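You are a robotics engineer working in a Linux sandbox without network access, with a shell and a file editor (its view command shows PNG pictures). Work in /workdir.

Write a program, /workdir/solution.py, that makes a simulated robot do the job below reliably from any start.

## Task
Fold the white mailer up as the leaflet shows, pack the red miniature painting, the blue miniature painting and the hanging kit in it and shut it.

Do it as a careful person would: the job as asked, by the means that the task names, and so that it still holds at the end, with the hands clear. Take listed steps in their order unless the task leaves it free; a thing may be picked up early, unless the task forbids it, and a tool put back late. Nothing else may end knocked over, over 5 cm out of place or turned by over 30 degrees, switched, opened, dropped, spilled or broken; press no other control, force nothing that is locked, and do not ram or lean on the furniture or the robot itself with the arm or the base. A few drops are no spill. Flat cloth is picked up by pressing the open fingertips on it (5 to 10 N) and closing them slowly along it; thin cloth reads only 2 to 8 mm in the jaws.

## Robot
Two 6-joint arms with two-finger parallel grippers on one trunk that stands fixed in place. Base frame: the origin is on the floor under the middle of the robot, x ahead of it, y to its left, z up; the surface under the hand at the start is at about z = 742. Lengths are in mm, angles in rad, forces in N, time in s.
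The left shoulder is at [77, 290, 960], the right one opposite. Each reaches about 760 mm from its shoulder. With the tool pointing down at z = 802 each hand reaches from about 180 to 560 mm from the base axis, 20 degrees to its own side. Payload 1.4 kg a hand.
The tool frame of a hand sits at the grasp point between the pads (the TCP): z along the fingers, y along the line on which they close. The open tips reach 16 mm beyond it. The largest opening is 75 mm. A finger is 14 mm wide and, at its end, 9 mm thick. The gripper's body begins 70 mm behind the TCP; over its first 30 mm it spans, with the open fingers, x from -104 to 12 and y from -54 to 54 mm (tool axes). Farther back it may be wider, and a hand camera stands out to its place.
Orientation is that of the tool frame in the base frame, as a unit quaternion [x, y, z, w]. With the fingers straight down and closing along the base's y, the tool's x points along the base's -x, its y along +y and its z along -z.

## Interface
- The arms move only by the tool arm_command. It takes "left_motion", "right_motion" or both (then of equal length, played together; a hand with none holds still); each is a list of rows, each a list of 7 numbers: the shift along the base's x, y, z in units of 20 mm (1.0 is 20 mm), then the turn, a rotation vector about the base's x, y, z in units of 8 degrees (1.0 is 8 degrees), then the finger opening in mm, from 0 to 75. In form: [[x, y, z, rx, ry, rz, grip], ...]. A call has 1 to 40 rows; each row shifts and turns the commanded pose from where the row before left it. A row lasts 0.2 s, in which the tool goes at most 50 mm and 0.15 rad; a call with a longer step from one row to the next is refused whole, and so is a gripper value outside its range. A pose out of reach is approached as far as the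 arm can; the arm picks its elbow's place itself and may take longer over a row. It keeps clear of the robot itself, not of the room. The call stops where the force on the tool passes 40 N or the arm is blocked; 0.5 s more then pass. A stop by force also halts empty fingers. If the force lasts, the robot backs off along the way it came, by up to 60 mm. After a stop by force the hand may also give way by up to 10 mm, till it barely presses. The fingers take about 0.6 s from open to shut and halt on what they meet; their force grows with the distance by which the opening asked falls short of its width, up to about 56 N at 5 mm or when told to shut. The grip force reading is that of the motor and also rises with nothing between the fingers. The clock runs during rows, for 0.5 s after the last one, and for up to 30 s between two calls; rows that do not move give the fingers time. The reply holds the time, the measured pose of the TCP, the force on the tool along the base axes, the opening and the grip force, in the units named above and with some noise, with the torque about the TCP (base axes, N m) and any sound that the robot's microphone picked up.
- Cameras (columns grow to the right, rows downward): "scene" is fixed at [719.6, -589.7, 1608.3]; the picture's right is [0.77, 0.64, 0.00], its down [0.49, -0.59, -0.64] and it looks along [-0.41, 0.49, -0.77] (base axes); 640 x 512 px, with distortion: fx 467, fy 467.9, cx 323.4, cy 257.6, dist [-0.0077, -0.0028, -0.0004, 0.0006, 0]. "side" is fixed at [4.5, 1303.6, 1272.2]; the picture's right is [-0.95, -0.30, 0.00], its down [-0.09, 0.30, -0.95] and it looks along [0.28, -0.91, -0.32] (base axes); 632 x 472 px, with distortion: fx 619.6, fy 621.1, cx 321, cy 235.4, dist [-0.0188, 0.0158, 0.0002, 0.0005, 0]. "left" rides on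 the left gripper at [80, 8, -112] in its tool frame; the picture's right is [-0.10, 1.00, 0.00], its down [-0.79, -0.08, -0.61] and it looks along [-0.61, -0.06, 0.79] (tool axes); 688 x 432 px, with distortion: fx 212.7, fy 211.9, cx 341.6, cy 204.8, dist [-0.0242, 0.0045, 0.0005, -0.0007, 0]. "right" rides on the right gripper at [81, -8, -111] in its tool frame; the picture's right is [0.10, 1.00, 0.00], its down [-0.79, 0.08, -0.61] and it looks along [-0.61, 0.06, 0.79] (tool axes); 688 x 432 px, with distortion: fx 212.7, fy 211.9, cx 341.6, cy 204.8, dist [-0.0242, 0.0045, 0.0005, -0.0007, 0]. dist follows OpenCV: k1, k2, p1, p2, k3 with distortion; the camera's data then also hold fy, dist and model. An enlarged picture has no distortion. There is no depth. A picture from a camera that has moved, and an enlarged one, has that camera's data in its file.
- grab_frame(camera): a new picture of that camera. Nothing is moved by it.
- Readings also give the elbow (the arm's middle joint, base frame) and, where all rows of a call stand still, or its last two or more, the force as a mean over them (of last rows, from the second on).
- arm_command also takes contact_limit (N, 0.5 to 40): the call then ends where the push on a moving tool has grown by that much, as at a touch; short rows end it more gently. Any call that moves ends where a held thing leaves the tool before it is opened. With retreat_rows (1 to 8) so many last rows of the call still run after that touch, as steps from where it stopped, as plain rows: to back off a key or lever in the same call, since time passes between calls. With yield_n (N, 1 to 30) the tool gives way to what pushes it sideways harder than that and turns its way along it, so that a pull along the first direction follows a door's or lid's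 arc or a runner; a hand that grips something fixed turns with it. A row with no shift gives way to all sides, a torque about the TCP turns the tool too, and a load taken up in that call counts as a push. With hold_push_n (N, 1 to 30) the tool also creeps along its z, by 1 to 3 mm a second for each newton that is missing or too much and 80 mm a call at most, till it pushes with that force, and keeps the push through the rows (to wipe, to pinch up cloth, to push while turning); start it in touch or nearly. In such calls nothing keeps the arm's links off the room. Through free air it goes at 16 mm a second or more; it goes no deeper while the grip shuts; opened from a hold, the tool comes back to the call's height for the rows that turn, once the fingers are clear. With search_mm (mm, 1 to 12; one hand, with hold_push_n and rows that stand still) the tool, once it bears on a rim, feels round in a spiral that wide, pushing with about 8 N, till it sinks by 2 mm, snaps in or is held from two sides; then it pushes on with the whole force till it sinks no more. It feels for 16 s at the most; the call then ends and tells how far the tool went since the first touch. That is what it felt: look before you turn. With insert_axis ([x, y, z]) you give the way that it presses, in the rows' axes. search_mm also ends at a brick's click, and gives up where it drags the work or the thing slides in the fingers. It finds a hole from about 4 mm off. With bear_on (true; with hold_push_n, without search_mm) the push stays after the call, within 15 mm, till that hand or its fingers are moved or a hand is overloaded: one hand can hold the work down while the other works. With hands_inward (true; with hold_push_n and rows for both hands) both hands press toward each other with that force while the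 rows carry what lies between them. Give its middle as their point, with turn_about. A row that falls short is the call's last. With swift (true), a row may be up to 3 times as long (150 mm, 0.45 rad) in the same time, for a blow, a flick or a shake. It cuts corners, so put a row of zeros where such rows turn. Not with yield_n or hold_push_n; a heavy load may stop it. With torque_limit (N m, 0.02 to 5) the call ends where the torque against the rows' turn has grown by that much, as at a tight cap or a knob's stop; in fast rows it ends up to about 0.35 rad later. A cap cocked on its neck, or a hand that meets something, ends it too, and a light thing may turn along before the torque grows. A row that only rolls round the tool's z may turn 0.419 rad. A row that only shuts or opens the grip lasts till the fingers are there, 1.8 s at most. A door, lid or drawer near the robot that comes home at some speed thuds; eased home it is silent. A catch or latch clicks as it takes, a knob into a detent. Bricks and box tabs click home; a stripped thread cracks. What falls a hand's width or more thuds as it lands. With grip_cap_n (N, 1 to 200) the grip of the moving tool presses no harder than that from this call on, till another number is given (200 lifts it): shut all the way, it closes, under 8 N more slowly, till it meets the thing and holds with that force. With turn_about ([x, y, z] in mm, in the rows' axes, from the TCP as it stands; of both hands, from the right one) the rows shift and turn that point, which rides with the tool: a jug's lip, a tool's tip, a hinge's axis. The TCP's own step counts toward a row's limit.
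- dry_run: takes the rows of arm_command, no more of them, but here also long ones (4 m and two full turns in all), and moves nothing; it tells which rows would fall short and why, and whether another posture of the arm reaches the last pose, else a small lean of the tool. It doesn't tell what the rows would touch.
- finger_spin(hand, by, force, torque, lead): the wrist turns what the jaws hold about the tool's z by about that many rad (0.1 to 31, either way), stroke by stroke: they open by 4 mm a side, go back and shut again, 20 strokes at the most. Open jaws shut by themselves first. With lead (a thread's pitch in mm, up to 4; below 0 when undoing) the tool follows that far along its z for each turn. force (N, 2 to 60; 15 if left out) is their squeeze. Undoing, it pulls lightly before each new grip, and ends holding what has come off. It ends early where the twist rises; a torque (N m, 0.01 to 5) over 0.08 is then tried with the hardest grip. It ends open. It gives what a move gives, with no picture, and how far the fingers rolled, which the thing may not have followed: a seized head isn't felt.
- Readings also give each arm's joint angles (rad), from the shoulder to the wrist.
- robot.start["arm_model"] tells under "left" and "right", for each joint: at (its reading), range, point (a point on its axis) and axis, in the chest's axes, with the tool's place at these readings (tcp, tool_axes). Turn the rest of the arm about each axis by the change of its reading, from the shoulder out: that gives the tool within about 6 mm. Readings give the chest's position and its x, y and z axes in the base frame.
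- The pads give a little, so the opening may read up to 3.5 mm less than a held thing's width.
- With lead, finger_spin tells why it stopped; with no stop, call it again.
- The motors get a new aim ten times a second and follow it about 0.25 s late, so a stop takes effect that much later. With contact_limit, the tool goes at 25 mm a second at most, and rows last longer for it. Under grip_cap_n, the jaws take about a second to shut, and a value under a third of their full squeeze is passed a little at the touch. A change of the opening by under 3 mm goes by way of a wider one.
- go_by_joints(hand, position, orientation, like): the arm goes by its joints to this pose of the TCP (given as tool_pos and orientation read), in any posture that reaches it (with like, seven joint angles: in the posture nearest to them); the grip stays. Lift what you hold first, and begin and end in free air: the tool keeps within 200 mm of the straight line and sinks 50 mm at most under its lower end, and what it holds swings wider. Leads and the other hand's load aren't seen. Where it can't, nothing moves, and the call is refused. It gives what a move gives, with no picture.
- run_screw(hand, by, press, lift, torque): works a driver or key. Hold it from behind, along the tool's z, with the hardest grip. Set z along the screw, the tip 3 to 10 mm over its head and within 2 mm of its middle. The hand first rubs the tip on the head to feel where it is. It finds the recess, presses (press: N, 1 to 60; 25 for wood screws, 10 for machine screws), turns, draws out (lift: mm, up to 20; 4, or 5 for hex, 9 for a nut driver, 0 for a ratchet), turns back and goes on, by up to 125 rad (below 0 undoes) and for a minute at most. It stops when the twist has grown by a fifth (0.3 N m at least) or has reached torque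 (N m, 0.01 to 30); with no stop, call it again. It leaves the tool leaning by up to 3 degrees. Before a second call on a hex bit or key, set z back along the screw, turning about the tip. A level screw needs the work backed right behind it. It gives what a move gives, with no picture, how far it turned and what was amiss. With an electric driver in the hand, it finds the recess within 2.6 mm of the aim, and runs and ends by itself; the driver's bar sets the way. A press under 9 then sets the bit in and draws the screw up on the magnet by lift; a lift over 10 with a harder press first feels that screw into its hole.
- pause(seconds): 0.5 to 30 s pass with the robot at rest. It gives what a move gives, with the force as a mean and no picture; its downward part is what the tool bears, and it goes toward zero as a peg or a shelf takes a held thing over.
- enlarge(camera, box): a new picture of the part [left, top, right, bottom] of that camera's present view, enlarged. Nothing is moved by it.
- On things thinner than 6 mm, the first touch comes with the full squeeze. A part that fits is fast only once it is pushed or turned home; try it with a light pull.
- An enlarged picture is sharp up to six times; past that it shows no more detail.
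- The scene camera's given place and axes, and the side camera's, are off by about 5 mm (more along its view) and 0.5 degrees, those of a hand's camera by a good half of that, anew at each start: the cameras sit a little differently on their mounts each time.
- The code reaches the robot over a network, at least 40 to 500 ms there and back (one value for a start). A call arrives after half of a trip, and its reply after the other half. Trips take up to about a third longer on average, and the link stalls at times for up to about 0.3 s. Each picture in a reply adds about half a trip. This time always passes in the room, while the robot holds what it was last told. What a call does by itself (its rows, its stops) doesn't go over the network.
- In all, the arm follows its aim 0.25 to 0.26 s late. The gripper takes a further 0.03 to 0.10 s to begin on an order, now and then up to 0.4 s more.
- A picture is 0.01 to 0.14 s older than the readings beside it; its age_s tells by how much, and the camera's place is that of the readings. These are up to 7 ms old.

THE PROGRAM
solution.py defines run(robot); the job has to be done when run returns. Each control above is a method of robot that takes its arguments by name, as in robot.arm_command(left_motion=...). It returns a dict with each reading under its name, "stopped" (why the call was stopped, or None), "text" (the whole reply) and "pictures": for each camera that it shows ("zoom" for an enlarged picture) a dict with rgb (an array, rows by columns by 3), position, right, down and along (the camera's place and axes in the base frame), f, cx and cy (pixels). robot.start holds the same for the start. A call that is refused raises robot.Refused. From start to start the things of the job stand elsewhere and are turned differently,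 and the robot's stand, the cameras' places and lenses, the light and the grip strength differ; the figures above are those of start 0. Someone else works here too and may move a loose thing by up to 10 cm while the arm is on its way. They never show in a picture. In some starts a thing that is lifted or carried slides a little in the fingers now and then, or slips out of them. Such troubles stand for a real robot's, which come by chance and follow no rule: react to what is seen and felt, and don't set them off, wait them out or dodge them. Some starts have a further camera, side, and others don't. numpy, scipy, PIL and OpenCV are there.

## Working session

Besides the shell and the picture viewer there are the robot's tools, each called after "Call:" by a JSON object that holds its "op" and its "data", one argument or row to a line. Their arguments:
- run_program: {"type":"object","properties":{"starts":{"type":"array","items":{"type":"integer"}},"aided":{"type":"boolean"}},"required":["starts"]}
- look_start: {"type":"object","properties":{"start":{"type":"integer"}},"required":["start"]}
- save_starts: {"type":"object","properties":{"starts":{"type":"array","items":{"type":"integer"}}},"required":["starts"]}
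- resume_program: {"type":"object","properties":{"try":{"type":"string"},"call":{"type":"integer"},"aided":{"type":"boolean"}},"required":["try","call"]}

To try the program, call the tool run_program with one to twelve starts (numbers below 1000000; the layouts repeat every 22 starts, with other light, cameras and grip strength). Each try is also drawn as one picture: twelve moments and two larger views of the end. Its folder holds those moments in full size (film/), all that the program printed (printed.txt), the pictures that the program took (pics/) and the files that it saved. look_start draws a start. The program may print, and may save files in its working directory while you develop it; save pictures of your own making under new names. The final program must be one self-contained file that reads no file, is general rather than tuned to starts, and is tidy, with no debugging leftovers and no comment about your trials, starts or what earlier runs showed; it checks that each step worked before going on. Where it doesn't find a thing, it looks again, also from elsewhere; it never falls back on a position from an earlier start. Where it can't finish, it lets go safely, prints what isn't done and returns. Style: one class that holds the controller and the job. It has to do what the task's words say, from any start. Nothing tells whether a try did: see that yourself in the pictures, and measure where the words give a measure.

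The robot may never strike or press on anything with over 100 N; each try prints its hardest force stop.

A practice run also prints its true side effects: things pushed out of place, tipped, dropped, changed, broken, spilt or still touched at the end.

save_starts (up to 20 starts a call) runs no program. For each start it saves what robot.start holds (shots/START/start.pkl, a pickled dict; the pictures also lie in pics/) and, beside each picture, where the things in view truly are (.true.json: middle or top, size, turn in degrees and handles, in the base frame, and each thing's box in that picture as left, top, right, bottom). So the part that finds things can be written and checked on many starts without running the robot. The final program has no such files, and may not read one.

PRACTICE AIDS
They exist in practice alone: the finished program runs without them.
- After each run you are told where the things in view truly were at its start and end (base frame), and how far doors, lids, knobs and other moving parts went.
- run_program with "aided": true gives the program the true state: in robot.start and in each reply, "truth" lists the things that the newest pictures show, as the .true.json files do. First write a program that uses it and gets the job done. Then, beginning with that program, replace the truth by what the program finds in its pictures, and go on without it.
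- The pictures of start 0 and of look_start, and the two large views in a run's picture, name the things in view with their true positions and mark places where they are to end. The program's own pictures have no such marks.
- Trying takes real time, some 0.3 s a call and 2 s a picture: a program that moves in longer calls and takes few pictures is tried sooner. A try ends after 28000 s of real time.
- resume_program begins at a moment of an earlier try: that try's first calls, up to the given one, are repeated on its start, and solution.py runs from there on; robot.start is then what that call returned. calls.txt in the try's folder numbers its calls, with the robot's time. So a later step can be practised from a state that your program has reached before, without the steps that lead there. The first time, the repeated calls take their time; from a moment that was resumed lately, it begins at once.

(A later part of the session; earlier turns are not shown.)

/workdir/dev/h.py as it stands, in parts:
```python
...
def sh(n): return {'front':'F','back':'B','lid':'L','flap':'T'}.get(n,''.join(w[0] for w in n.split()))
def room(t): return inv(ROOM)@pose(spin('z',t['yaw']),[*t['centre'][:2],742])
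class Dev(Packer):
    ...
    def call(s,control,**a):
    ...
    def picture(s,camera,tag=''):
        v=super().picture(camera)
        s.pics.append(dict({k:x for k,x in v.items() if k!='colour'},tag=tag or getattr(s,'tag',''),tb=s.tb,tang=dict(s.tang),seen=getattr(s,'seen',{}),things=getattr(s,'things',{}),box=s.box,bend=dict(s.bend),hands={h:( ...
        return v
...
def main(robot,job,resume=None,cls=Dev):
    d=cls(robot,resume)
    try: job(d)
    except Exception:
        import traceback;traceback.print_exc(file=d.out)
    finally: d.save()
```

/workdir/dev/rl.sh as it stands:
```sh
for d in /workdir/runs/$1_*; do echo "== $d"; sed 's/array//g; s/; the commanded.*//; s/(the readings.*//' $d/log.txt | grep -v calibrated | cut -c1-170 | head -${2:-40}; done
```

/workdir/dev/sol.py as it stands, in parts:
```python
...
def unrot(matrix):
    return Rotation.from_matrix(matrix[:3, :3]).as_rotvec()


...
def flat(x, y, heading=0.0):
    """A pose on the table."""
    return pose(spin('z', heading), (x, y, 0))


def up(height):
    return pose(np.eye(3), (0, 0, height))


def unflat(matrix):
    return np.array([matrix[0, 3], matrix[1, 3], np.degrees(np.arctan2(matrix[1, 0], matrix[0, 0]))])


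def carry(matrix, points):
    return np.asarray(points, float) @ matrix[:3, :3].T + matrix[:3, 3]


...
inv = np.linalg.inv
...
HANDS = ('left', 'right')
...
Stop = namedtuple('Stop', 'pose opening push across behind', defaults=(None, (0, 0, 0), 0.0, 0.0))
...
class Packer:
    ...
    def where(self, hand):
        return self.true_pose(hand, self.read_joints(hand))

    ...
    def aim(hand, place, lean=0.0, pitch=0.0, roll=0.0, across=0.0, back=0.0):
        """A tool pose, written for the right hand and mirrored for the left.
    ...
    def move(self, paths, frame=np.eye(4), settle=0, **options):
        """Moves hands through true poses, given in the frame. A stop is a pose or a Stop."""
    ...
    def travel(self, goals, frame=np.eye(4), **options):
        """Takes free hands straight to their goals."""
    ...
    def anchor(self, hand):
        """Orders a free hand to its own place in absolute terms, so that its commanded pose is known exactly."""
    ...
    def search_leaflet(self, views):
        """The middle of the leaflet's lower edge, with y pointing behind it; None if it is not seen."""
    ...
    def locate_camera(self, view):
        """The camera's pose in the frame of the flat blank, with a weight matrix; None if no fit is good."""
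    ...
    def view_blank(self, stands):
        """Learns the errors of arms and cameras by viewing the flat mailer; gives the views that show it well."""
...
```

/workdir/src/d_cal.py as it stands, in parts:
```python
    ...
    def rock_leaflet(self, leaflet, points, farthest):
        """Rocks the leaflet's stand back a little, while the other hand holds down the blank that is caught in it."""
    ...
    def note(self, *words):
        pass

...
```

```bash
bash /workdir/dev/rl.sh 110 | sed 's/stopped in //; s/(right hand): the //; s/(hand on something outside)//' | tr '\n' ' ' | sed 's/==/\n==/g; s/   leaflet/\n   leaflet/g'
```

```text
== /workdir/runs/110_start106 
   leaflet (([-376.7,  613.8,   -4.6]), ([-134.7,  202.9,    0. ])) 3 9.58    !! 14 row 3 arm was blocked     !! 15 row 24 arm was blocked     !! 17 row 2 force on the tool passed its limit at 40 N     !! 18 row 25 arm was blocked     !! 19 row 25 arm was blocked  
   leaflet (([-383. ,  642.6,   -5.6]), ([-148.7,  201.2,    0. ])) 0  
== /workdir/runs/110_start128 
   leaflet (([-372.4,  617. ,   -4.6]), ([-135.1,  203. ,    0. ])) 2 9.5    !! 14 row 3 force on the tool passed its limit at 40 N     !! 15 row 20 force on the tool passed its limit at 40 N     !! 16 row 25 arm was blocked     !! 17 row 4 force on the tool passed its limit at 40 N     !! 18 row 25 arm was blocked     !! 19 row 25 arm was blocked  
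   leaflet (([-378.6,  651.6,   -8.4]), ([-137.2,  189.8,    0. ])) 5 22.83    !! 35 row 3 force on the tool passed its limit at 40 N     !! 36 row 23 arm was blocked     !! 38 row 2 arm was blocked     !! 39 row 25 arm was blocked     !! 40 row 25 arm was blocked     !! 41 row 19 force on the tool passed its limit at 40 N     !! 42 row 5 force on the tool passed its limit at 40 N     !! 43 row 3 force on the tool passed its limit at 40 N  
   leaflet (([-381.3,  670.7,   -3.7]), ([-145.6,  171.1,    0. ])) 0  
== /workdir/runs/110_start172 
   leaflet (([-373.1,  615.8,   -5.1]), ([-134.6,  202.3,    0. ])) 3 10.11    !! 15 row 3 arm was blocked     !! 16 row 25 arm was blocked     !! 17 row 5 force on the tool passed its limit at 40 N     !! 18 row 25 arm was blocked     !! 19 row 25 arm was blocked  
   leaflet (([-376.9,  646.1,   -8.2]), ([-158.6,  177.4,    0. ])) 0  
== /workdir/runs/110_start18 
   leaflet (([-375.9,  616.8,   -5.2]), ([-134.7,  202.1,    0. ])) 3 10.29    !! 15 row 3 force on the tool passed its limit at 40 N     !! 16 row 25 arm was blocked     !! 17 row 24 arm was blocked     !! 18 row 24 arm was blocked     !! 19 row 24 arm was blocked  
   leaflet (([-382.2,  646.8,   -9.7]), ([-138.3,  188.9,    0. ])) 5 23.81    !! 37 row 2 force on the tool passed its limit at 40 N     !! 38 row 24 arm was blocked     !! 39 row 24 arm was blocked     !! 40 row 24 arm was blocked     !! 41 row 24 arm was blocked     !! 42 row 24 arm was blocked  
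   leaflet (([-384.7,  649.6,   -7.5]), ([-145.5,  167.1,    0. ])) 6 44.42 FAIL 
== /workdir/runs/110_start194 
   leaflet (([-377.1,  613.3,   -4.6]), ([-134.7,  202.1,    0. ])) 3 10.31    !! 15 row 3 arm was blocked     !! 16 row 26 arm was blocked     !! 17 row 25 arm was blocked     !! 18 row 26 arm was blocked     !! 19 row 25 arm was blocked  
   leaflet (([-383.2,  632. ,   -8.1]), ([-136.8,  188.3,    0. ])) 6 26.86 FAIL 
== /workdir/runs/110_start40 
   leaflet (([-372.4,  614.4,   -4.9]), ([-134.7,  203.4,    0. ])) 2 9.14    !! 14 row 3 force on the tool passed its limit at 40 N     !! 16 row 2 force on the tool passed its limit at 40 N     !! 17 row 24 arm was blocked     !! 18 row 4 force on the tool passed its limit at 40 N     !! 19 row 24 arm was blocked  
   leaflet (([-376. ,  646.3,   -8.7]), ([-137. ,  192.2,    0. ])) 5 20.55    !! 36 row 3 arm was blocked     !! 37 row 25 arm was blocked     !! 38 row 25 arm was blocked     !! 39 row 25 arm was blocked     !! 40 row 7 force on the tool passed its limit at 40 N     !! 41 row 25 arm was blocked     !! 42 row 25 arm was blocked  
   leaflet (([-372.4,  666.6,   -3.8]), ([-146.7,  173.2,    0. ])) 0  
```

```bash
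cd /workdir; cat > dev/x111.py <<'EOF'
import sys; sys.path.insert(0,'/workdir/dev')
from h import *
class D(Dev):
    REP=0
    def tr(s,tag=''):
        L=s.things.get('leaflet')
        if L: P=room(L)@flat(0,-96.5)
        Q=inv(s.box)@s.where('left')
        print(f'  [{s.reading["time"]:.0f}]',tag,'box',unflat(s.tb),*(('leaf',unflat(P),'corner',carry(inv(s.tb)@P,(210,0,0))[:2]) if L else ()),{sh(k):v for k,v in s.tang.items() if abs(v)>1.2},'tip',carry(Q,(0,0,16)).round(),'w',s.reading['left_width'],s.reading['left_finger_force'],np.array(s.reading['left_ft_force']).round())
    def shot(s,tag):
        s.picture('left',tag); s.tr(tag)
    def local(s):
        v=s.picture('left','hover'); f=s.locate_camera(v)
        print('   hover fit',f is not None)
        if f: 
            new=v['pose']@inv(f[0]); print('   shift',(inv(s.box)@new)[:3,3],np.degrees(unrot(inv(s.box)@new))); s.box=new
        s.tr('hover'); return v
def run(robot): main(robot,job,cls=D)
def job(d):
    for h in HANDS: d.anchor(h)
    views=d.view_blank([((190, 400, 220), 0, 20, 0)])
    leaflet=d.search_leaflet(views); rel=inv(d.box)@leaflet
    print(unflat(rel),carry(rel,(210,0,0)))
    def at(p,lean,pitch,roll,frame=np.eye(4)):
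        x,y,z=carry(d.box@frame,p); return d.aim('left',(-x,y,z),lean,pitch,roll)
    d.travel({'left':(at((-105,120,70),10,22,0),75)}); d.local()
    g=at((-112,180,8),15,35,0)
    d.travel({'left':(up(30)@g,0)})
    d.move({'left':[up(-6)@g]},step=10); d.shot('touch')
    d.move({'left':Stop(g,None,(0,0,-12))},step=10); d.shot('press12')
    d.call('pause',seconds=2); d.shot('wait')
    d.move({'left':[g,up(40)@g]}); d.travel({'left':(at((-105,120,70),10,22,0),75)}); d.shot('after')
EOF
cp dev/x111.py solution.py
```

```text
(no output)
```

Call:
{"op": "run_program", "data": {
  "starts": [194,4],
  "aided": true
}}

```text
start 194: the program ran to its end; ended at 30 s after 23 calls; force stops 0; side effects: none; picture: runs/111_start194/film.png
truly, at the start (base frame, mm): white mailer middle [414.0, 9.0, 743.0], turned -85.0 degrees; red miniature painting middle [258.0, 377.0, 750.0], turned 145.0 degrees; white mailer inside top [418.0, 10.0, 745.0], turned -85.0 degrees; blue miniature painting middle [290.0, 258.0, 750.0], turned 162.0 degrees; hanging kit middle [423.0, -422.0, 750.0], turned -80.0 degrees; white mailer left front ear middle [313.0, 116.0, 744.0], turned to 0.3 degrees (shut 90.0, open 0.0); white mailer right front ear middle [333.0, -113.0, 744.0], turned to 0.3 degrees (shut 90.0, open 0.0); white mailer left wall top middle [399.0, 179.0, 744.0], turned to -0.0 degrees (shut 90.0, open 0.0); white mailer left outer wall middle [403.0, 139.0, 744.0], turned to 0.1 degrees (shut 90.0, open 0.0); white mailer left inner wall middle [396.0, 218.0, 744.0], turned to 0.1 degrees (shut 90.0, open 0.0); white mailer front wall middle [321.0, 1.0, 744.0], turned to 0.1 degrees (shut 90.0, open 0.0); white mailer right outer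 wall middle [425.0, -120.0, 744.0], turned to 0.0 degrees (shut 90.0, open 0.0); white mailer right wall top middle [429.0, -160.0, 744.0], turned to 0.1 degrees (shut 90.0, open 0.0); white mailer right inner wall middle [432.0, -199.0, 744.0], turned to 0.2 degrees (shut 90.0, open 0.0); white mailer left back ear middle [495.0, 132.0, 744.0], turned to 0.4 degrees (shut 90.0, open 0.0); white mailer right back ear middle [515.0, -97.0, 744.0], turned to 0.4 degrees (shut 90.0, open 0.0)
truly, at the end (base frame, mm): white mailer middle [423.0, 5.0, 744.0], turned -84.0 degrees; red miniature painting middle [258.0, 377.0, 750.0], turned 145.0 degrees; white mailer inside top [427.0, 5.0, 745.0], turned -84.0 degrees; blue miniature painting middle [290.0, 258.0, 750.0], turned 162.0 degrees; hanging kit middle [423.0, -422.0, 750.0], turned -80.0 degrees; white mailer left back ear middle [502.0, 129.0, 744.0], turned to 0.4 degrees (shut 90.0, open 0.0); white mailer left lid wing middle [594.0, 132.0, 746.0], turned to -0.9 degrees (shut 90.0, open 0.0); white mailer left outer wall middle [409.0, 134.0, 744.0], turned to 0.0 degrees (shut 90.0, open 0.0); white mailer left wall top middle [405.0, 174.0, 744.0], turned to -0.0 degrees (shut 90.0, open 0.0); white mailer back wall middle [516.0, 14.0, 743.0], turned to -0.0 degrees (shut 90.0, open 0.0); white mailer left inner wall middle [401.0, 213.0, 744.0], turned to 0.1 degrees (shut 90.0, open 0.0); white mailer lid middle [606.0, 24.0, 747.0], turned to 3.5 degrees (shut 90.0, open 0.0); white mailer left front ear middle [320.0, 110.0, 744.0], turned to 0.3 degrees (shut 90.0, open 0.0); white mailer tuck flap middle [693.0, 33.0, 752.0], turned to -0.1 degrees (shut 90.0, open 0.0); white mailer front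 wall middle [331.0, -5.0, 744.0], turned to 0.1 degrees (shut 90.0, open 0.0); white mailer right wall top middle [441.0, -164.0, 744.0], turned to 0.1 degrees (shut 90.0, open 0.0)
truly, parts that move: white mailer left front ear turns from 90 (shut) to 0 (open) degrees: 0.3 at the start, 0.3 to 0.3 on the way, 0.3 at the end; white mailer right front ear turns from 90 (shut) to 0 (open) degrees: 0.3 at the start, 0.3 to 0.3 on the way, 0.3 at the end; white mailer left wall top turns from 90 (shut) to 0 (open) degrees: -0 at the start, -0 to -0 on the way, -0 at the end; white mailer left outer wall turns from 90 (shut) to 0 (open) degrees: 0.1 at the start, 0 to 0.1 on the way, 0 at the end; white mailer left inner wall turns from 90 (shut) to 0 (open) degrees: 0.1 at the start, 0.1 to 0.1 on the way, 0.1 at the end; white mailer front wall turns from 90 (shut) to 0 (open) degrees: 0.1 at the start, 0.1 to 0.1 on the way, 0.1 at the end; white mailer right outer wall turns from 90 (shut) to 0 (open) degrees: 0 at the start, 0 to 0 on the way, 0 at the end; white mailer right wall top turns from 90 (shut) to 0 (open) degrees: 0.1 at the start, 0.1 to 0.1 on the way, 0.1 at the end

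start 4: the program ran to its end; ended at 25 s after 22 calls; force stops 0; side effects: none; picture: runs/111_start4/film.png
truly, at the start (base frame, mm): white mailer middle [469.0, -7.0, 744.0], turned -89.0 degrees; red miniature painting middle [316.0, 238.0, 750.0], turned -133.0 degrees; white mailer inside top [473.0, -7.0, 745.0], turned -89.0 degrees; blue miniature painting middle [259.0, 93.0, 750.0], turned 147.0 degrees; hanging kit middle [468.0, -373.0, 750.0], turned 128.0 degrees; white mailer left front ear middle [376.0, 106.0, 744.0], turned to 0.5 degrees (shut 90.0, open 0.0); white mailer right front ear middle [379.0, -124.0, 743.0], turned to 0.3 degrees (shut 90.0, open 0.0); white mailer left wall top middle [466.0, 163.0, 744.0], turned to 0.4 degrees (shut 90.0, open 0.0); white mailer left inner wall middle [466.0, 202.0, 744.0], turned to 0.4 degrees (shut 90.0, open 0.0); white mailer left outer wall middle [467.0, 123.0, 744.0], turned to -0.0 degrees (shut 90.0, open 0.0); white mailer front wall middle [376.0, -9.0, 744.0], turned to 0.0 degrees (shut 90.0, open 0.0); white mailer right outer wall middle [471.0, -137.0, 743.0], turned to 0.1 degrees (shut 90.0, open 0.0); white mailer right wall top middle [472.0, -177.0, 743.0], turned to 0.0 degrees (shut 90.0, open 0.0); white mailer right inner wall middle [472.0, -216.0, 743.0], turned to 0.1 degrees (shut 90.0, open 0.0); white mailer left back ear middle [559.0, 109.0, 744.0], turned to 0.2 degrees (shut 90.0, open 0.0); white mailer right back ear middle [562.0, -121.0, 744.0], turned to 0.4 degrees (shut 90.0, open 0.0)
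truly, at the end (base frame, mm): white mailer middle [498.0, -10.0, 744.0], turned -79.0 degrees; red miniature painting middle [316.0, 238.0, 750.0], turned -133.0 degrees; white mailer inside top [502.0, -9.0, 745.0], turned -79.0 degrees; blue miniature painting middle [259.0, 93.0, 750.0], turned 147.0 degrees; hanging kit middle [468.0, -373.0, 750.0], turned 128.0 degrees; white mailer left back ear middle [567.0, 120.0, 744.0], turned to 0.5 degrees (shut 90.0, open 0.0); white mailer left lid wing middle [659.0, 131.0, 746.0], turned to 0.1 degrees (shut 90.0, open 0.0); white mailer back wall middle [590.0, 7.0, 744.0], turned to 0.3 degrees (shut 90.0, open 0.0); white mailer left outer wall middle [474.0, 118.0, 744.0], turned to 0.3 degrees (shut 90.0, open 0.0); white mailer left wall top middle [467.0, 157.0, 744.0], turned to 0.4 degrees (shut 90.0, open 0.0); white mailer lid middle [679.0, 24.0, 746.0], turned to 1.4 degrees (shut 90.0, open 0.0); white mailer left inner wall middle [460.0, 195.0, 745.0], turned to 0.4 degrees (shut 90.0, open 0.0); white mailer tuck flap middle [765.0, 40.0, 748.0], turned to -0.3 degrees (shut 90.0, open 0.0); white mailer left front ear middle [387.0, 86.0, 744.0], turned to 0.4 degrees (shut 90.0, open 0.0); white mailer right back ear middle [609.0, -107.0, 744.0], turned to -0.2 degrees (shut 90.0, open 0.0); white mailer front wall middle [407.0, -27.0, 744.0], turned to 0.0 degrees (shut 90.0, open 0.0)
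truly, parts that move: white mailer left front ear turns from 90 (shut) to 0 (open) degrees: 0.5 at the start, 0.3 to 0.6 on the way, 0.4 at the end; white mailer right front ear turns from 90 (shut) to 0 (open) degrees: 0.3 at the start, -0.4 to 0.6 on the way, -0.2 at the end; white mailer left wall top turns from 90 (shut) to 0 (open) degrees: 0.4 at the start, 0.3 to 0.5 on the way, 0.4 at the end; white mailer left inner wall turns from 90 (shut) to 0 (open) degrees: 0.4 at the start, 0.3 to 0.5 on the way, 0.4 at the end; white mailer left outer wall turns from 90 (shut) to 0 (open) degrees: -0 at the start, -0 to 0.5 on the way, 0.3 at the end; white mailer front wall turns from 90 (shut) to 0 (open) degrees: 0 at the start, 0 to 0.1 on the way, 0 at the end; white mailer right outer wall turns from 90 (shut) to 0 (open) degrees: 0.1 at the start, -0.1 to 0.2 on the way, -0.1 at the end; white mailer right wall top turns from 90 (shut) to 0 (open) degrees: 0 at the start, -0.2 to 0 on the way, -0.2 at the end
```

```bash
bash /workdir/dev/rl.sh 111 | cut -c1-200; ls /workdir/runs/111_start194/pics | grep png | tr '\n' ' '
```

```text
== /workdir/runs/111_start194
[-340.5  244.   -11.4] [-134.7  202.4    0. ]
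   hover fit True
   shift [ -2.4 -12.1  -6.9] [-1.4 -0.1  0.1]
  [12] hover box [ -9. 414.   5.] {'L': 4.1} tip [-103.  125.   73.] w 75.2 0.0 [-7.  2.  1.]
  [17] touch box [ -5. 422.   5.] {'L': 4.2} tip [-112.  181.    5.] w 0.0 41.0 [-0. -1.  5.]
  [20] press12 box [ -5. 422.   6.] {'lw': -1.3, 'L': 3.7} tip [-113.  177.   -0.] w 0.0 40.6 [-2. -1. 10.]
  [24] wait box [ -5. 423.   6.] {'lw': -1.3, 'L': 3.5} tip [-114.  177.   -0.] w 0.0 40.8 [ 2. -1. 10.]
  [29] after box [ -5. 423.   6.] {'L': 3.5} tip [-108.  117.   66.] w 74.8 0.2 [ 3. -1. -2.]
== /workdir/runs/111_start4
[-276.4  183.3   -0.3] [-66.4 182.3   0. ]
   hover fit True
   shift [3.9 0.9 4.2] [ 0.5 -0.6  1.2]
  [11] hover box [  8. 478.   5.] leaf [-283.3  636.7    4. ] corner [-66.4 179.9] {'L': 1.3} tip [-110.  121.   59.] w 75.3 0.0 [-12.   3.  -1.]
  [14] touch box [ 13. 494.   8.] leaf [-284.9  643.     6. ] corner [-64.4 181.7] {'L': 1.3} tip [-110.  186.   15.] w 0.0 37.4 [-1.  0.  3.]
   !! 15 stopped in row 11 (left hand): the arm was blocked (hand on something outside)
  [18] press12 box [ 13. 496.   9.] leaf [-286.9  642.     6. ] corner [-63.7 180.2] {'L': 1.4} tip [-108.  187.   20.] w 0.0 37.0 [-2.  1.  0.]
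  [21] wait box [ 13. 499.  10.] leaf [-291.9  641.     6. ] corner [-66.1 178.2] {'L': 1.5} tip [-109.  185.   18.] w 0.0 36.6 [-2.  0.  0.]
  [25] after box [ 10. 498.  10.] {'L': 1.4} tip [-107.  119.   63.] w 75.0 0.1 [ 6. -1. -2.]
000_left.png 000_right.png 000_scene.png 000_side.png 004_left.png 005_right.png 006_scene.png 008_left.png 009_right.png 012_left.png 016_left.png 019_left.png 021_left.png 026_left.png 
```

```bash
cd /workdir; ls; ls dev | head -100; wc -l src/*.py; grep -n "def rock_leaflet" -A75 src/d_cal.py
```

```text
dev
pics
runs
shots
solution.py
src
start0
summ.py
v
w
__pycache__
cal33.pkl
cal37.pkl
card.py
col.py
dp.py
dry.pkl
dry.py
e1.py
e2.py
e3.py
e4.py
e5.py
e6.py
e7.py
ed.py
ev.py
ev2.py
final.py
geo.py
h.py
lg.py
lib.py
lidlog.py
mk.py
ns.py
off.py
outl.py
pl.py
rect.py
rig.py
rl.sh
sm.py
sol.py
solution_notes_103.py
t1.py
t10.py
t11.py
t12.py
t13.py
t14.py
t15.py
t16.py
t17.py
t18.py
t19.py
t2.py
t20.py
t21.py
t22.py
t23.py
t24.py
t25.py
t26.py
t27.py
t28.py
t29.py
t3.py
t30.py
t31.py
t32.py
t33.py
t34.py
t35.py
t36.py
t37.py
t38.py
t39.py
t4.py
t40.py
t41.py
t42.py
t43.py
t44.py
t5.py
t6.py
t7.py
t8.py
t9.py
tb.py
te.py
unused.py
view.py
vis.py
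wrapper.py
x101.py
x104.py
x108.py
x111.py
x93.py
x96.py
x98.py
x99.py
  148 src/a_head.py
  302 src/b_ctl.py
  338 src/c_eye.py
  117 src/d_cal.py
  528 src/e_fold.py
  170 src/e_goods.py
  142 src/f_lid.py
   47 src/g_job.py
 1792 total
77:    def rock_leaflet(self, leaflet, points, farthest):
78-        """Rocks the leaflet's stand back a little, while the other hand holds down the blank that is caught in it."""
79-        clamp = carry(leaflet, (*points[points[:, 1] < points[:, 1].min() + 15].mean(0), 0))
80-        hand, along = HANDS[int(leaflet[0, 3] > 0)], np.clip(carry(inv(leaflet), clamp)[0], -170, 170)
81-        spot = carry(inv(self.box), clamp)[:2]
82-        goal = self.standing(OTHER[hand], spot * 110 / norm(spot), 35, 20, 45)
83-        hold = 0.75 * self.pinning(OTHER[hand], goal)[1].push[2]
84-
85-        def rocked(angle, push=0, off=0):
86-            x, y, z = carry(leaflet, spin('x', -angle) @ (along, 107 - LEAFLET[1] - off, 220) + (0, LEAFLET[1], 0))
87-            return Stop(self.aim(hand, (SIGN[hand] * x, y, z), 5, 78, 90), 0, (0, push, 0))
88-
89-        self.travel({hand: rocked(0, 0, 35)})
90-        self.travel({OTHER[hand]: (up(50) @ goal, 0)})
91-        self.move({OTHER[hand]: [up(-6) @ goal, Stop(goal, None, (0, 0, hold))]}, step=12)
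92-        for angle in np.arange(0, farthest + 1, 1.5):
93-            push = min(4.5, 1 + angle)
94-            self.move({hand: rocked(angle, push), OTHER[hand]: Stop(goal, None, (0, -push / 2, hold))}, step=6)
95-            self.note(f'rocked {angle:.1f}')
96-        self.move({hand: [rocked(farthest / 2), rocked(0, 0, 35)], OTHER[hand]: [goal, up(60) @ goal]}, step=15)
97-        self.travel({OTHER[hand]: (self.rest_pose(OTHER[hand]), 75)})
98-
99-    def free_blank(self):
100-        """Makes sure that no part of the flat mailer is caught in the leaflet's stand."""
101-        for farthest in (9, 12, None):
102-            views = self.view_blank([((190, 400, 220), 0, 20, 0)])
103-            leaflet = self.search_leaflet(views) if views else None
104-            points = [] if leaflet is None else self.caught(leaflet)
105-            self.note('leaflet', leaflet is not None and (unflat(leaflet), carry(inv(self.box) @ leaflet, (210, 0, 0))), len(points), points[:, 1].max() if len(points) else '')
106-            if not len(points):
107-                return
108-            if farthest is None or points[:, 1].max() > 2 * farthest:
109-                break
110-            self.rock_leaflet(leaflet, points, farthest)
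111-        raise Failure("the mailer is stuck in the leaflet's stand")
112-
113-    def note(self, *words):
114-        pass
115-
116-    mark = sync = note
117-
```

```bash
cd /workdir; grep -n "def rock_leaflet" -B75 -A60 dev/solution_notes_103.py
```

```text
790-
791-    def rest_pose(self, hand):
792-        return self.aim(hand, *REST)
793-
794-    def rest(self, hands=HANDS):
795-        self.travel({hand: (self.rest_pose(hand), 75) for hand in hands})
796-
797-    def look(self, expected, hands=HANDS):
798-        """Finds the mailer's pose, and the creases that may have changed, each given with a guess at its angle."""
799-        guess, views = {**self.bend, **expected}, []
800-        for stand in (REST, ((240, 410, 250), 12, 5, 15), ((300, 330, 240), 25, 15, -20)):
801-            self.travel({hand: (self.aim(hand, *stand), 75) for hand in hands})
802-            views += [self.prepare(self.picture(hand)) for hand in hands]
803-            fits = [self.fit_mailer(views, self.box, guess, expected)]
804-            if fits[0].share < 0.35:
805-                for bend in (guess, self.bend):
806-                    boxes = [self.fit_box(views, self.box @ flat(*change), bend, [], (40, 20, 10, 5))[0]
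807-                             for change in itertools.product((-65, 0, 65), (-65, 0, 65), (-15, 15))]
808-                    box = max(boxes, key=lambda box: self.evidence(views, box, bend))
809-                    fits.append(self.fit_mailer(views, box, bend, expected))
810-            best = max(fits, key=lambda fit: fit.evidence)
811-            self.note('seen', best, expected)
812-            if best.share > 0.25 and best.evidence > 70 or best.share > 0.15 and best.evidence > 230:
813-                self.box, self.bend = best.box, best.bend
814-                return
815-        raise Failure('the mailer is not to be seen')
816-
817-    def recheck(self, *names, hands=HANDS):
818-        self.look({name: self.bend[name] for name in names}, hands)
819-
820-    def lies_at(self, place, distance, turn):
821-        x, y, heading = unflat(inv(flat(*place)) @ self.box)
822-        return np.hypot(x, y) < distance and abs(heading) < turn
823-
824-    def find_blank(self):
825-        """Finds the flat mailer roughly."""
826-        for stand in (REST, ((200, 400, 280), 10, 10, 45), ((330, 330, 260), 25, 15, -20)):
827-            self.travel({hand: (self.aim(hand, *stand), 75) for hand in HANDS})
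828-            self.box, match = self.search_blank([self.balance(self.picture(camera)) for camera in self.tint])
829-            if match > 0.4:
830-                return
831-        raise Failure('the flat mailer is not to be seen')
832-
833-    def view_blank(self, stands):
834-        """Learns the errors of arms and cameras by viewing the flat mailer; gives the views that show it well."""
835-        self.errors = {hand: np.zeros(24) for hand in HANDS}
836-        self.find_blank()
837-        sightings, misses = [], []
838-        for count, stand in enumerate(stands):
839-            self.move({hand: self.aim(hand, *stand) for hand in HANDS})
840-            for hand in HANDS:
841-                wanted = self.motor_joints(hand, self.aim(hand, *stand))[0]
842-                self.droop[hand] += np.clip(wanted - self.read_joints(hand), -.015, .015) / (count + 1)
843-            fits = [(view, self.locate_camera(view)) for view in [self.picture(hand) for hand in HANDS]]
844-            sightings += [(view, *fit) for view, fit in fits if fit]
845-            if sightings:
846-                misses = self.fit_errors(sightings)
847-        self.note('calibrated', len(sightings), misses, unflat(self.box))
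848-        return [dict(view, pose=self.box @ camera, miss=miss) for (view, camera, _), miss in zip(sightings, misses)]
849-
850-    def calibrate(self):
851-        """Views the flat mailer from many sides, and tells whether arms and cameras then agree."""
852-        views = self.view_blank([REST, ((170, 400, 150), 0, 0, 90), ((100, 410, 110), 35, 10, 90),
853-                                 ((130, 460, 120), 10, 30, 45), ((240, 380, 110), -25, 15, 20),
854-                                 ((130, 340, 100), 10, 0, -30), ((90, 330, 90), 45, 0, 0),
855-                                 ((150, 280, 120), 5, -28, 85), ((130, 330, 150), 0, -12, 30)])
856-        self.brink = self.search_brink(views) if views else None
857-        self.note('brink', self.brink)
858-        return all(sum(view['camera'] == hand and view['miss'] < 5 for view in views) >= 6 for hand in HANDS)
859-
860-    def caught(self, leaflet):
861-        """The points of the flat mailer's rims that lie within the leaflet's stand, in the stand's frame."""
862-        points = carry(inv(leaflet) @ self.box, self.rim_point)[:, :2]
863-        return points[(np.abs(points - (0, LEAFLET[1] / 2)) < np.array(LEAFLET) / 2 - 3).all(1)]
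864-
865:    def rock_leaflet(self, leaflet, points):
866-        """Rocks the leaflet's stand back a little, while the other hand holds down the blank that is caught in it."""
867-        clamp = carry(leaflet, (*points[points[:, 1] < points[:, 1].min() + 15].mean(0), 0))
868-        hand, along = HANDS[int(leaflet[0, 3] > 0)], np.clip(carry(inv(leaflet), clamp)[0], -170, 170)
869-        spot = carry(inv(self.box), clamp)[:2]
870-        goal = self.standing(OTHER[hand], spot * 110 / norm(spot), 35, 20, 45)
871-        hold = 0.85 * self.pinning(OTHER[hand], goal)[1].push[2]
872-
873-        def rocked(angle, push=0, off=0):
874-            x, y, z = carry(leaflet, spin('x', -angle) @ (along, 107 - LEAFLET[1] - off, 220) + (0, LEAFLET[1], 0))
875-            return Stop(self.aim(hand, (SIGN[hand] * x, y, z), 5, 78, 90), 0, (0, push, 0))
876-
877-        self.travel({hand: rocked(0, 0, 35)})
878-        self.travel({OTHER[hand]: (up(50) @ goal, 0)})
879-        self.move({OTHER[hand]: [up(-6) @ goal, Stop(goal, None, (0, 0, hold))]}, step=12)
880-        for angle, push in ((0, 1), (1, 2.5), (2, 3.5), (3.5, 4), (5, 4.5), (6, 4.5)):
881-            self.move({hand: rocked(angle, push), OTHER[hand]: Stop(goal, None, (0, -push / 2, hold))}, step=6)
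882-            self.note(f'rocked {angle}')
883-        self.move({hand: [rocked(3), rocked(0, 0, 35)], OTHER[hand]: [goal, up(60) @ goal]}, step=15)
884-        self.travel({OTHER[hand]: (self.rest_pose(OTHER[hand]), 75)})
885-
886-    def free_blank(self):
887-        """Makes sure that no part of the flat mailer is caught in the leaflet's stand."""
888-        for attempt in range(3):
889-            views = self.view_blank([((190, 400, 220), 0, 20, 0)])
890-            leaflet = self.search_leaflet(views) if views else None
891-            points = [] if leaflet is None else self.caught(leaflet)
892-            self.note('leaflet', leaflet is not None and (unflat(leaflet), carry(inv(self.box) @ leaflet, (210, 0, 0))), len(points))
893-            if not len(points):
894-                return
895-            if attempt == 2 or points[:, 1].max() > 18:
896-                break
897-            self.rock_leaflet(leaflet, points)
898-        raise Failure("the mailer is stuck in the leaflet's stand")
899-
900-    def note(self, *words):
901-        if words[:1] == ('reply',):
902-            reply = words[2]
903-            extra = [l for l in reply['text'].split('\n') if any(w in l for w in ('short by', 'thud', 'crack'))]
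904-            if words[1] == 'dry_run' or not (reply.get('stopped') or extra):
905-                return
906-            words = ('!!', str(reply.get('stopped'))[:90], str(extra)[:200])
907-        if words[:1] == ('seen',):
908-            fit = words[1]
909-            words = (f'seen ev{fit.evidence:.0f} s{fit.share:.2f}', unflat(fit.box).round(),
910-                     *[f'{name}:{fit.bend[name]:.0f}' for name in {'back': 0, **words[2]}])
911-        with np.printoptions(precision=1, suppress=True, linewidth=200):
912-            print(f"[{self.reading['time']:.0f}] c{self.clicks}", *words, file=open('notes.txt', 'a'))
913-
914-    mark = sync = note
915-
916-
917-    # ------------------------------------------------------------ folding
918-
919-    @staticmethod
920-    def sided(hand, x, y, heading=0.0):
921-        """A frame on the table, written for the right hand and mirrored for the left."""
922-        return flat(SIGN[hand] * x, y, SIGN[hand] * heading)
923-
924-    def press(self, hand, goal, frame, push, opening=None, across=0.0):
925-        """Comes down on a pose from just above it, then builds up a downward push without sliding."""
```

```bash
cd /workdir; cp src/d_cal.py dev/d_cal_V2.py.txt; python3 - <<'E'
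src=open('src/d_cal.py').read()
old=open('dev/solution_notes_103.py').read()
a=old.index('    def rock_leaflet(');b=old.index('    def note(self, *words):')
i=src.index('    def rock_leaflet(');j=src.index('    def note(self, *words):')
open('src/d_cal.py','w').write(src[:i]+old[a:b]+src[j:])
E
cat dev/final.py; python3 dev/final.py -n /tmp/n.py; diff /tmp/n.py dev/solution_notes_103.py && echo same
```

```text
"""Builds the self-contained solution from src/."""
import glob, re, sys
src = ''.join(open(f).read() for f in sorted(glob.glob('/workdir/src/*.py')))
if '-n' in sys.argv:
    src = src.replace("""    def note(self, *words):
        pass

    mark = sync = note
""", """    def note(self, *words):
        if words[:1] == ('reply',):
            reply = words[2]
            extra = [l for l in reply['text'].split('\\n') if any(w in l for w in ('short by', 'thud', 'crack'))]
            if words[1] == 'dry_run' or not (reply.get('stopped') or extra):
                return
            words = ('!!', str(reply.get('stopped'))[:90], str(extra)[:200])
        if words[:1] == ('seen',):
            fit = words[1]
            words = (f'seen ev{fit.evidence:.0f} s{fit.share:.2f}', unflat(fit.box).round(),
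                     *[f'{name}:{fit.bend[name]:.0f}' for name in {'back': 0, **words[2]}])
        with np.printoptions(precision=1, suppress=True, linewidth=200):
            print(f"[{self.reading['time']:.0f}] c{self.clicks}", *words, file=open('notes.txt', 'a'))

    mark = sync = note
""")
    open('/workdir/solution.py', 'w').write(src)
    sys.exit()
src = src.replace("self.mark(steps.pop(0)[0].__name__)", "steps.pop(0)")
src = src.replace("""    def note(self, *words):
        pass

    mark = sync = note
""", "")
src = re.sub(r"^ *self\.(note|mark|sync)\(.*\)\n", "", src, flags=re.M)
src = src.replace("for number, stop in enumerate(stops + [self.on_lid(69, 4, 20, 60), self.on_lid(79, 4, 8), self.on_lid(85, 5, 4)]):",
                  "for stop in stops + [self.on_lid(69, 4, 20, 60), self.on_lid(79, 4, 8), self.on_lid(85, 5, 4)]:")
src = src.replace("for worth, stances, hand, flick", "for _, stances, hand, flick")
src = re.sub(r"\n{3,}(    [#d@])", r"\n\n\1", src)
src = re.sub(r"([^\n])\n(    # -----)", r"\1\n\n\2", src)
open(sys.argv[1] if len(sys.argv) > 1 else '/workdir/solution.py', 'w').write(src)
compile(src, 'solution.py', 'exec')
print(len(src.splitlines()), 'lines; long:', sum(len(l) > 120 for l in src.splitlines()))diff: /tmp/n.py: No such file or directory
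```

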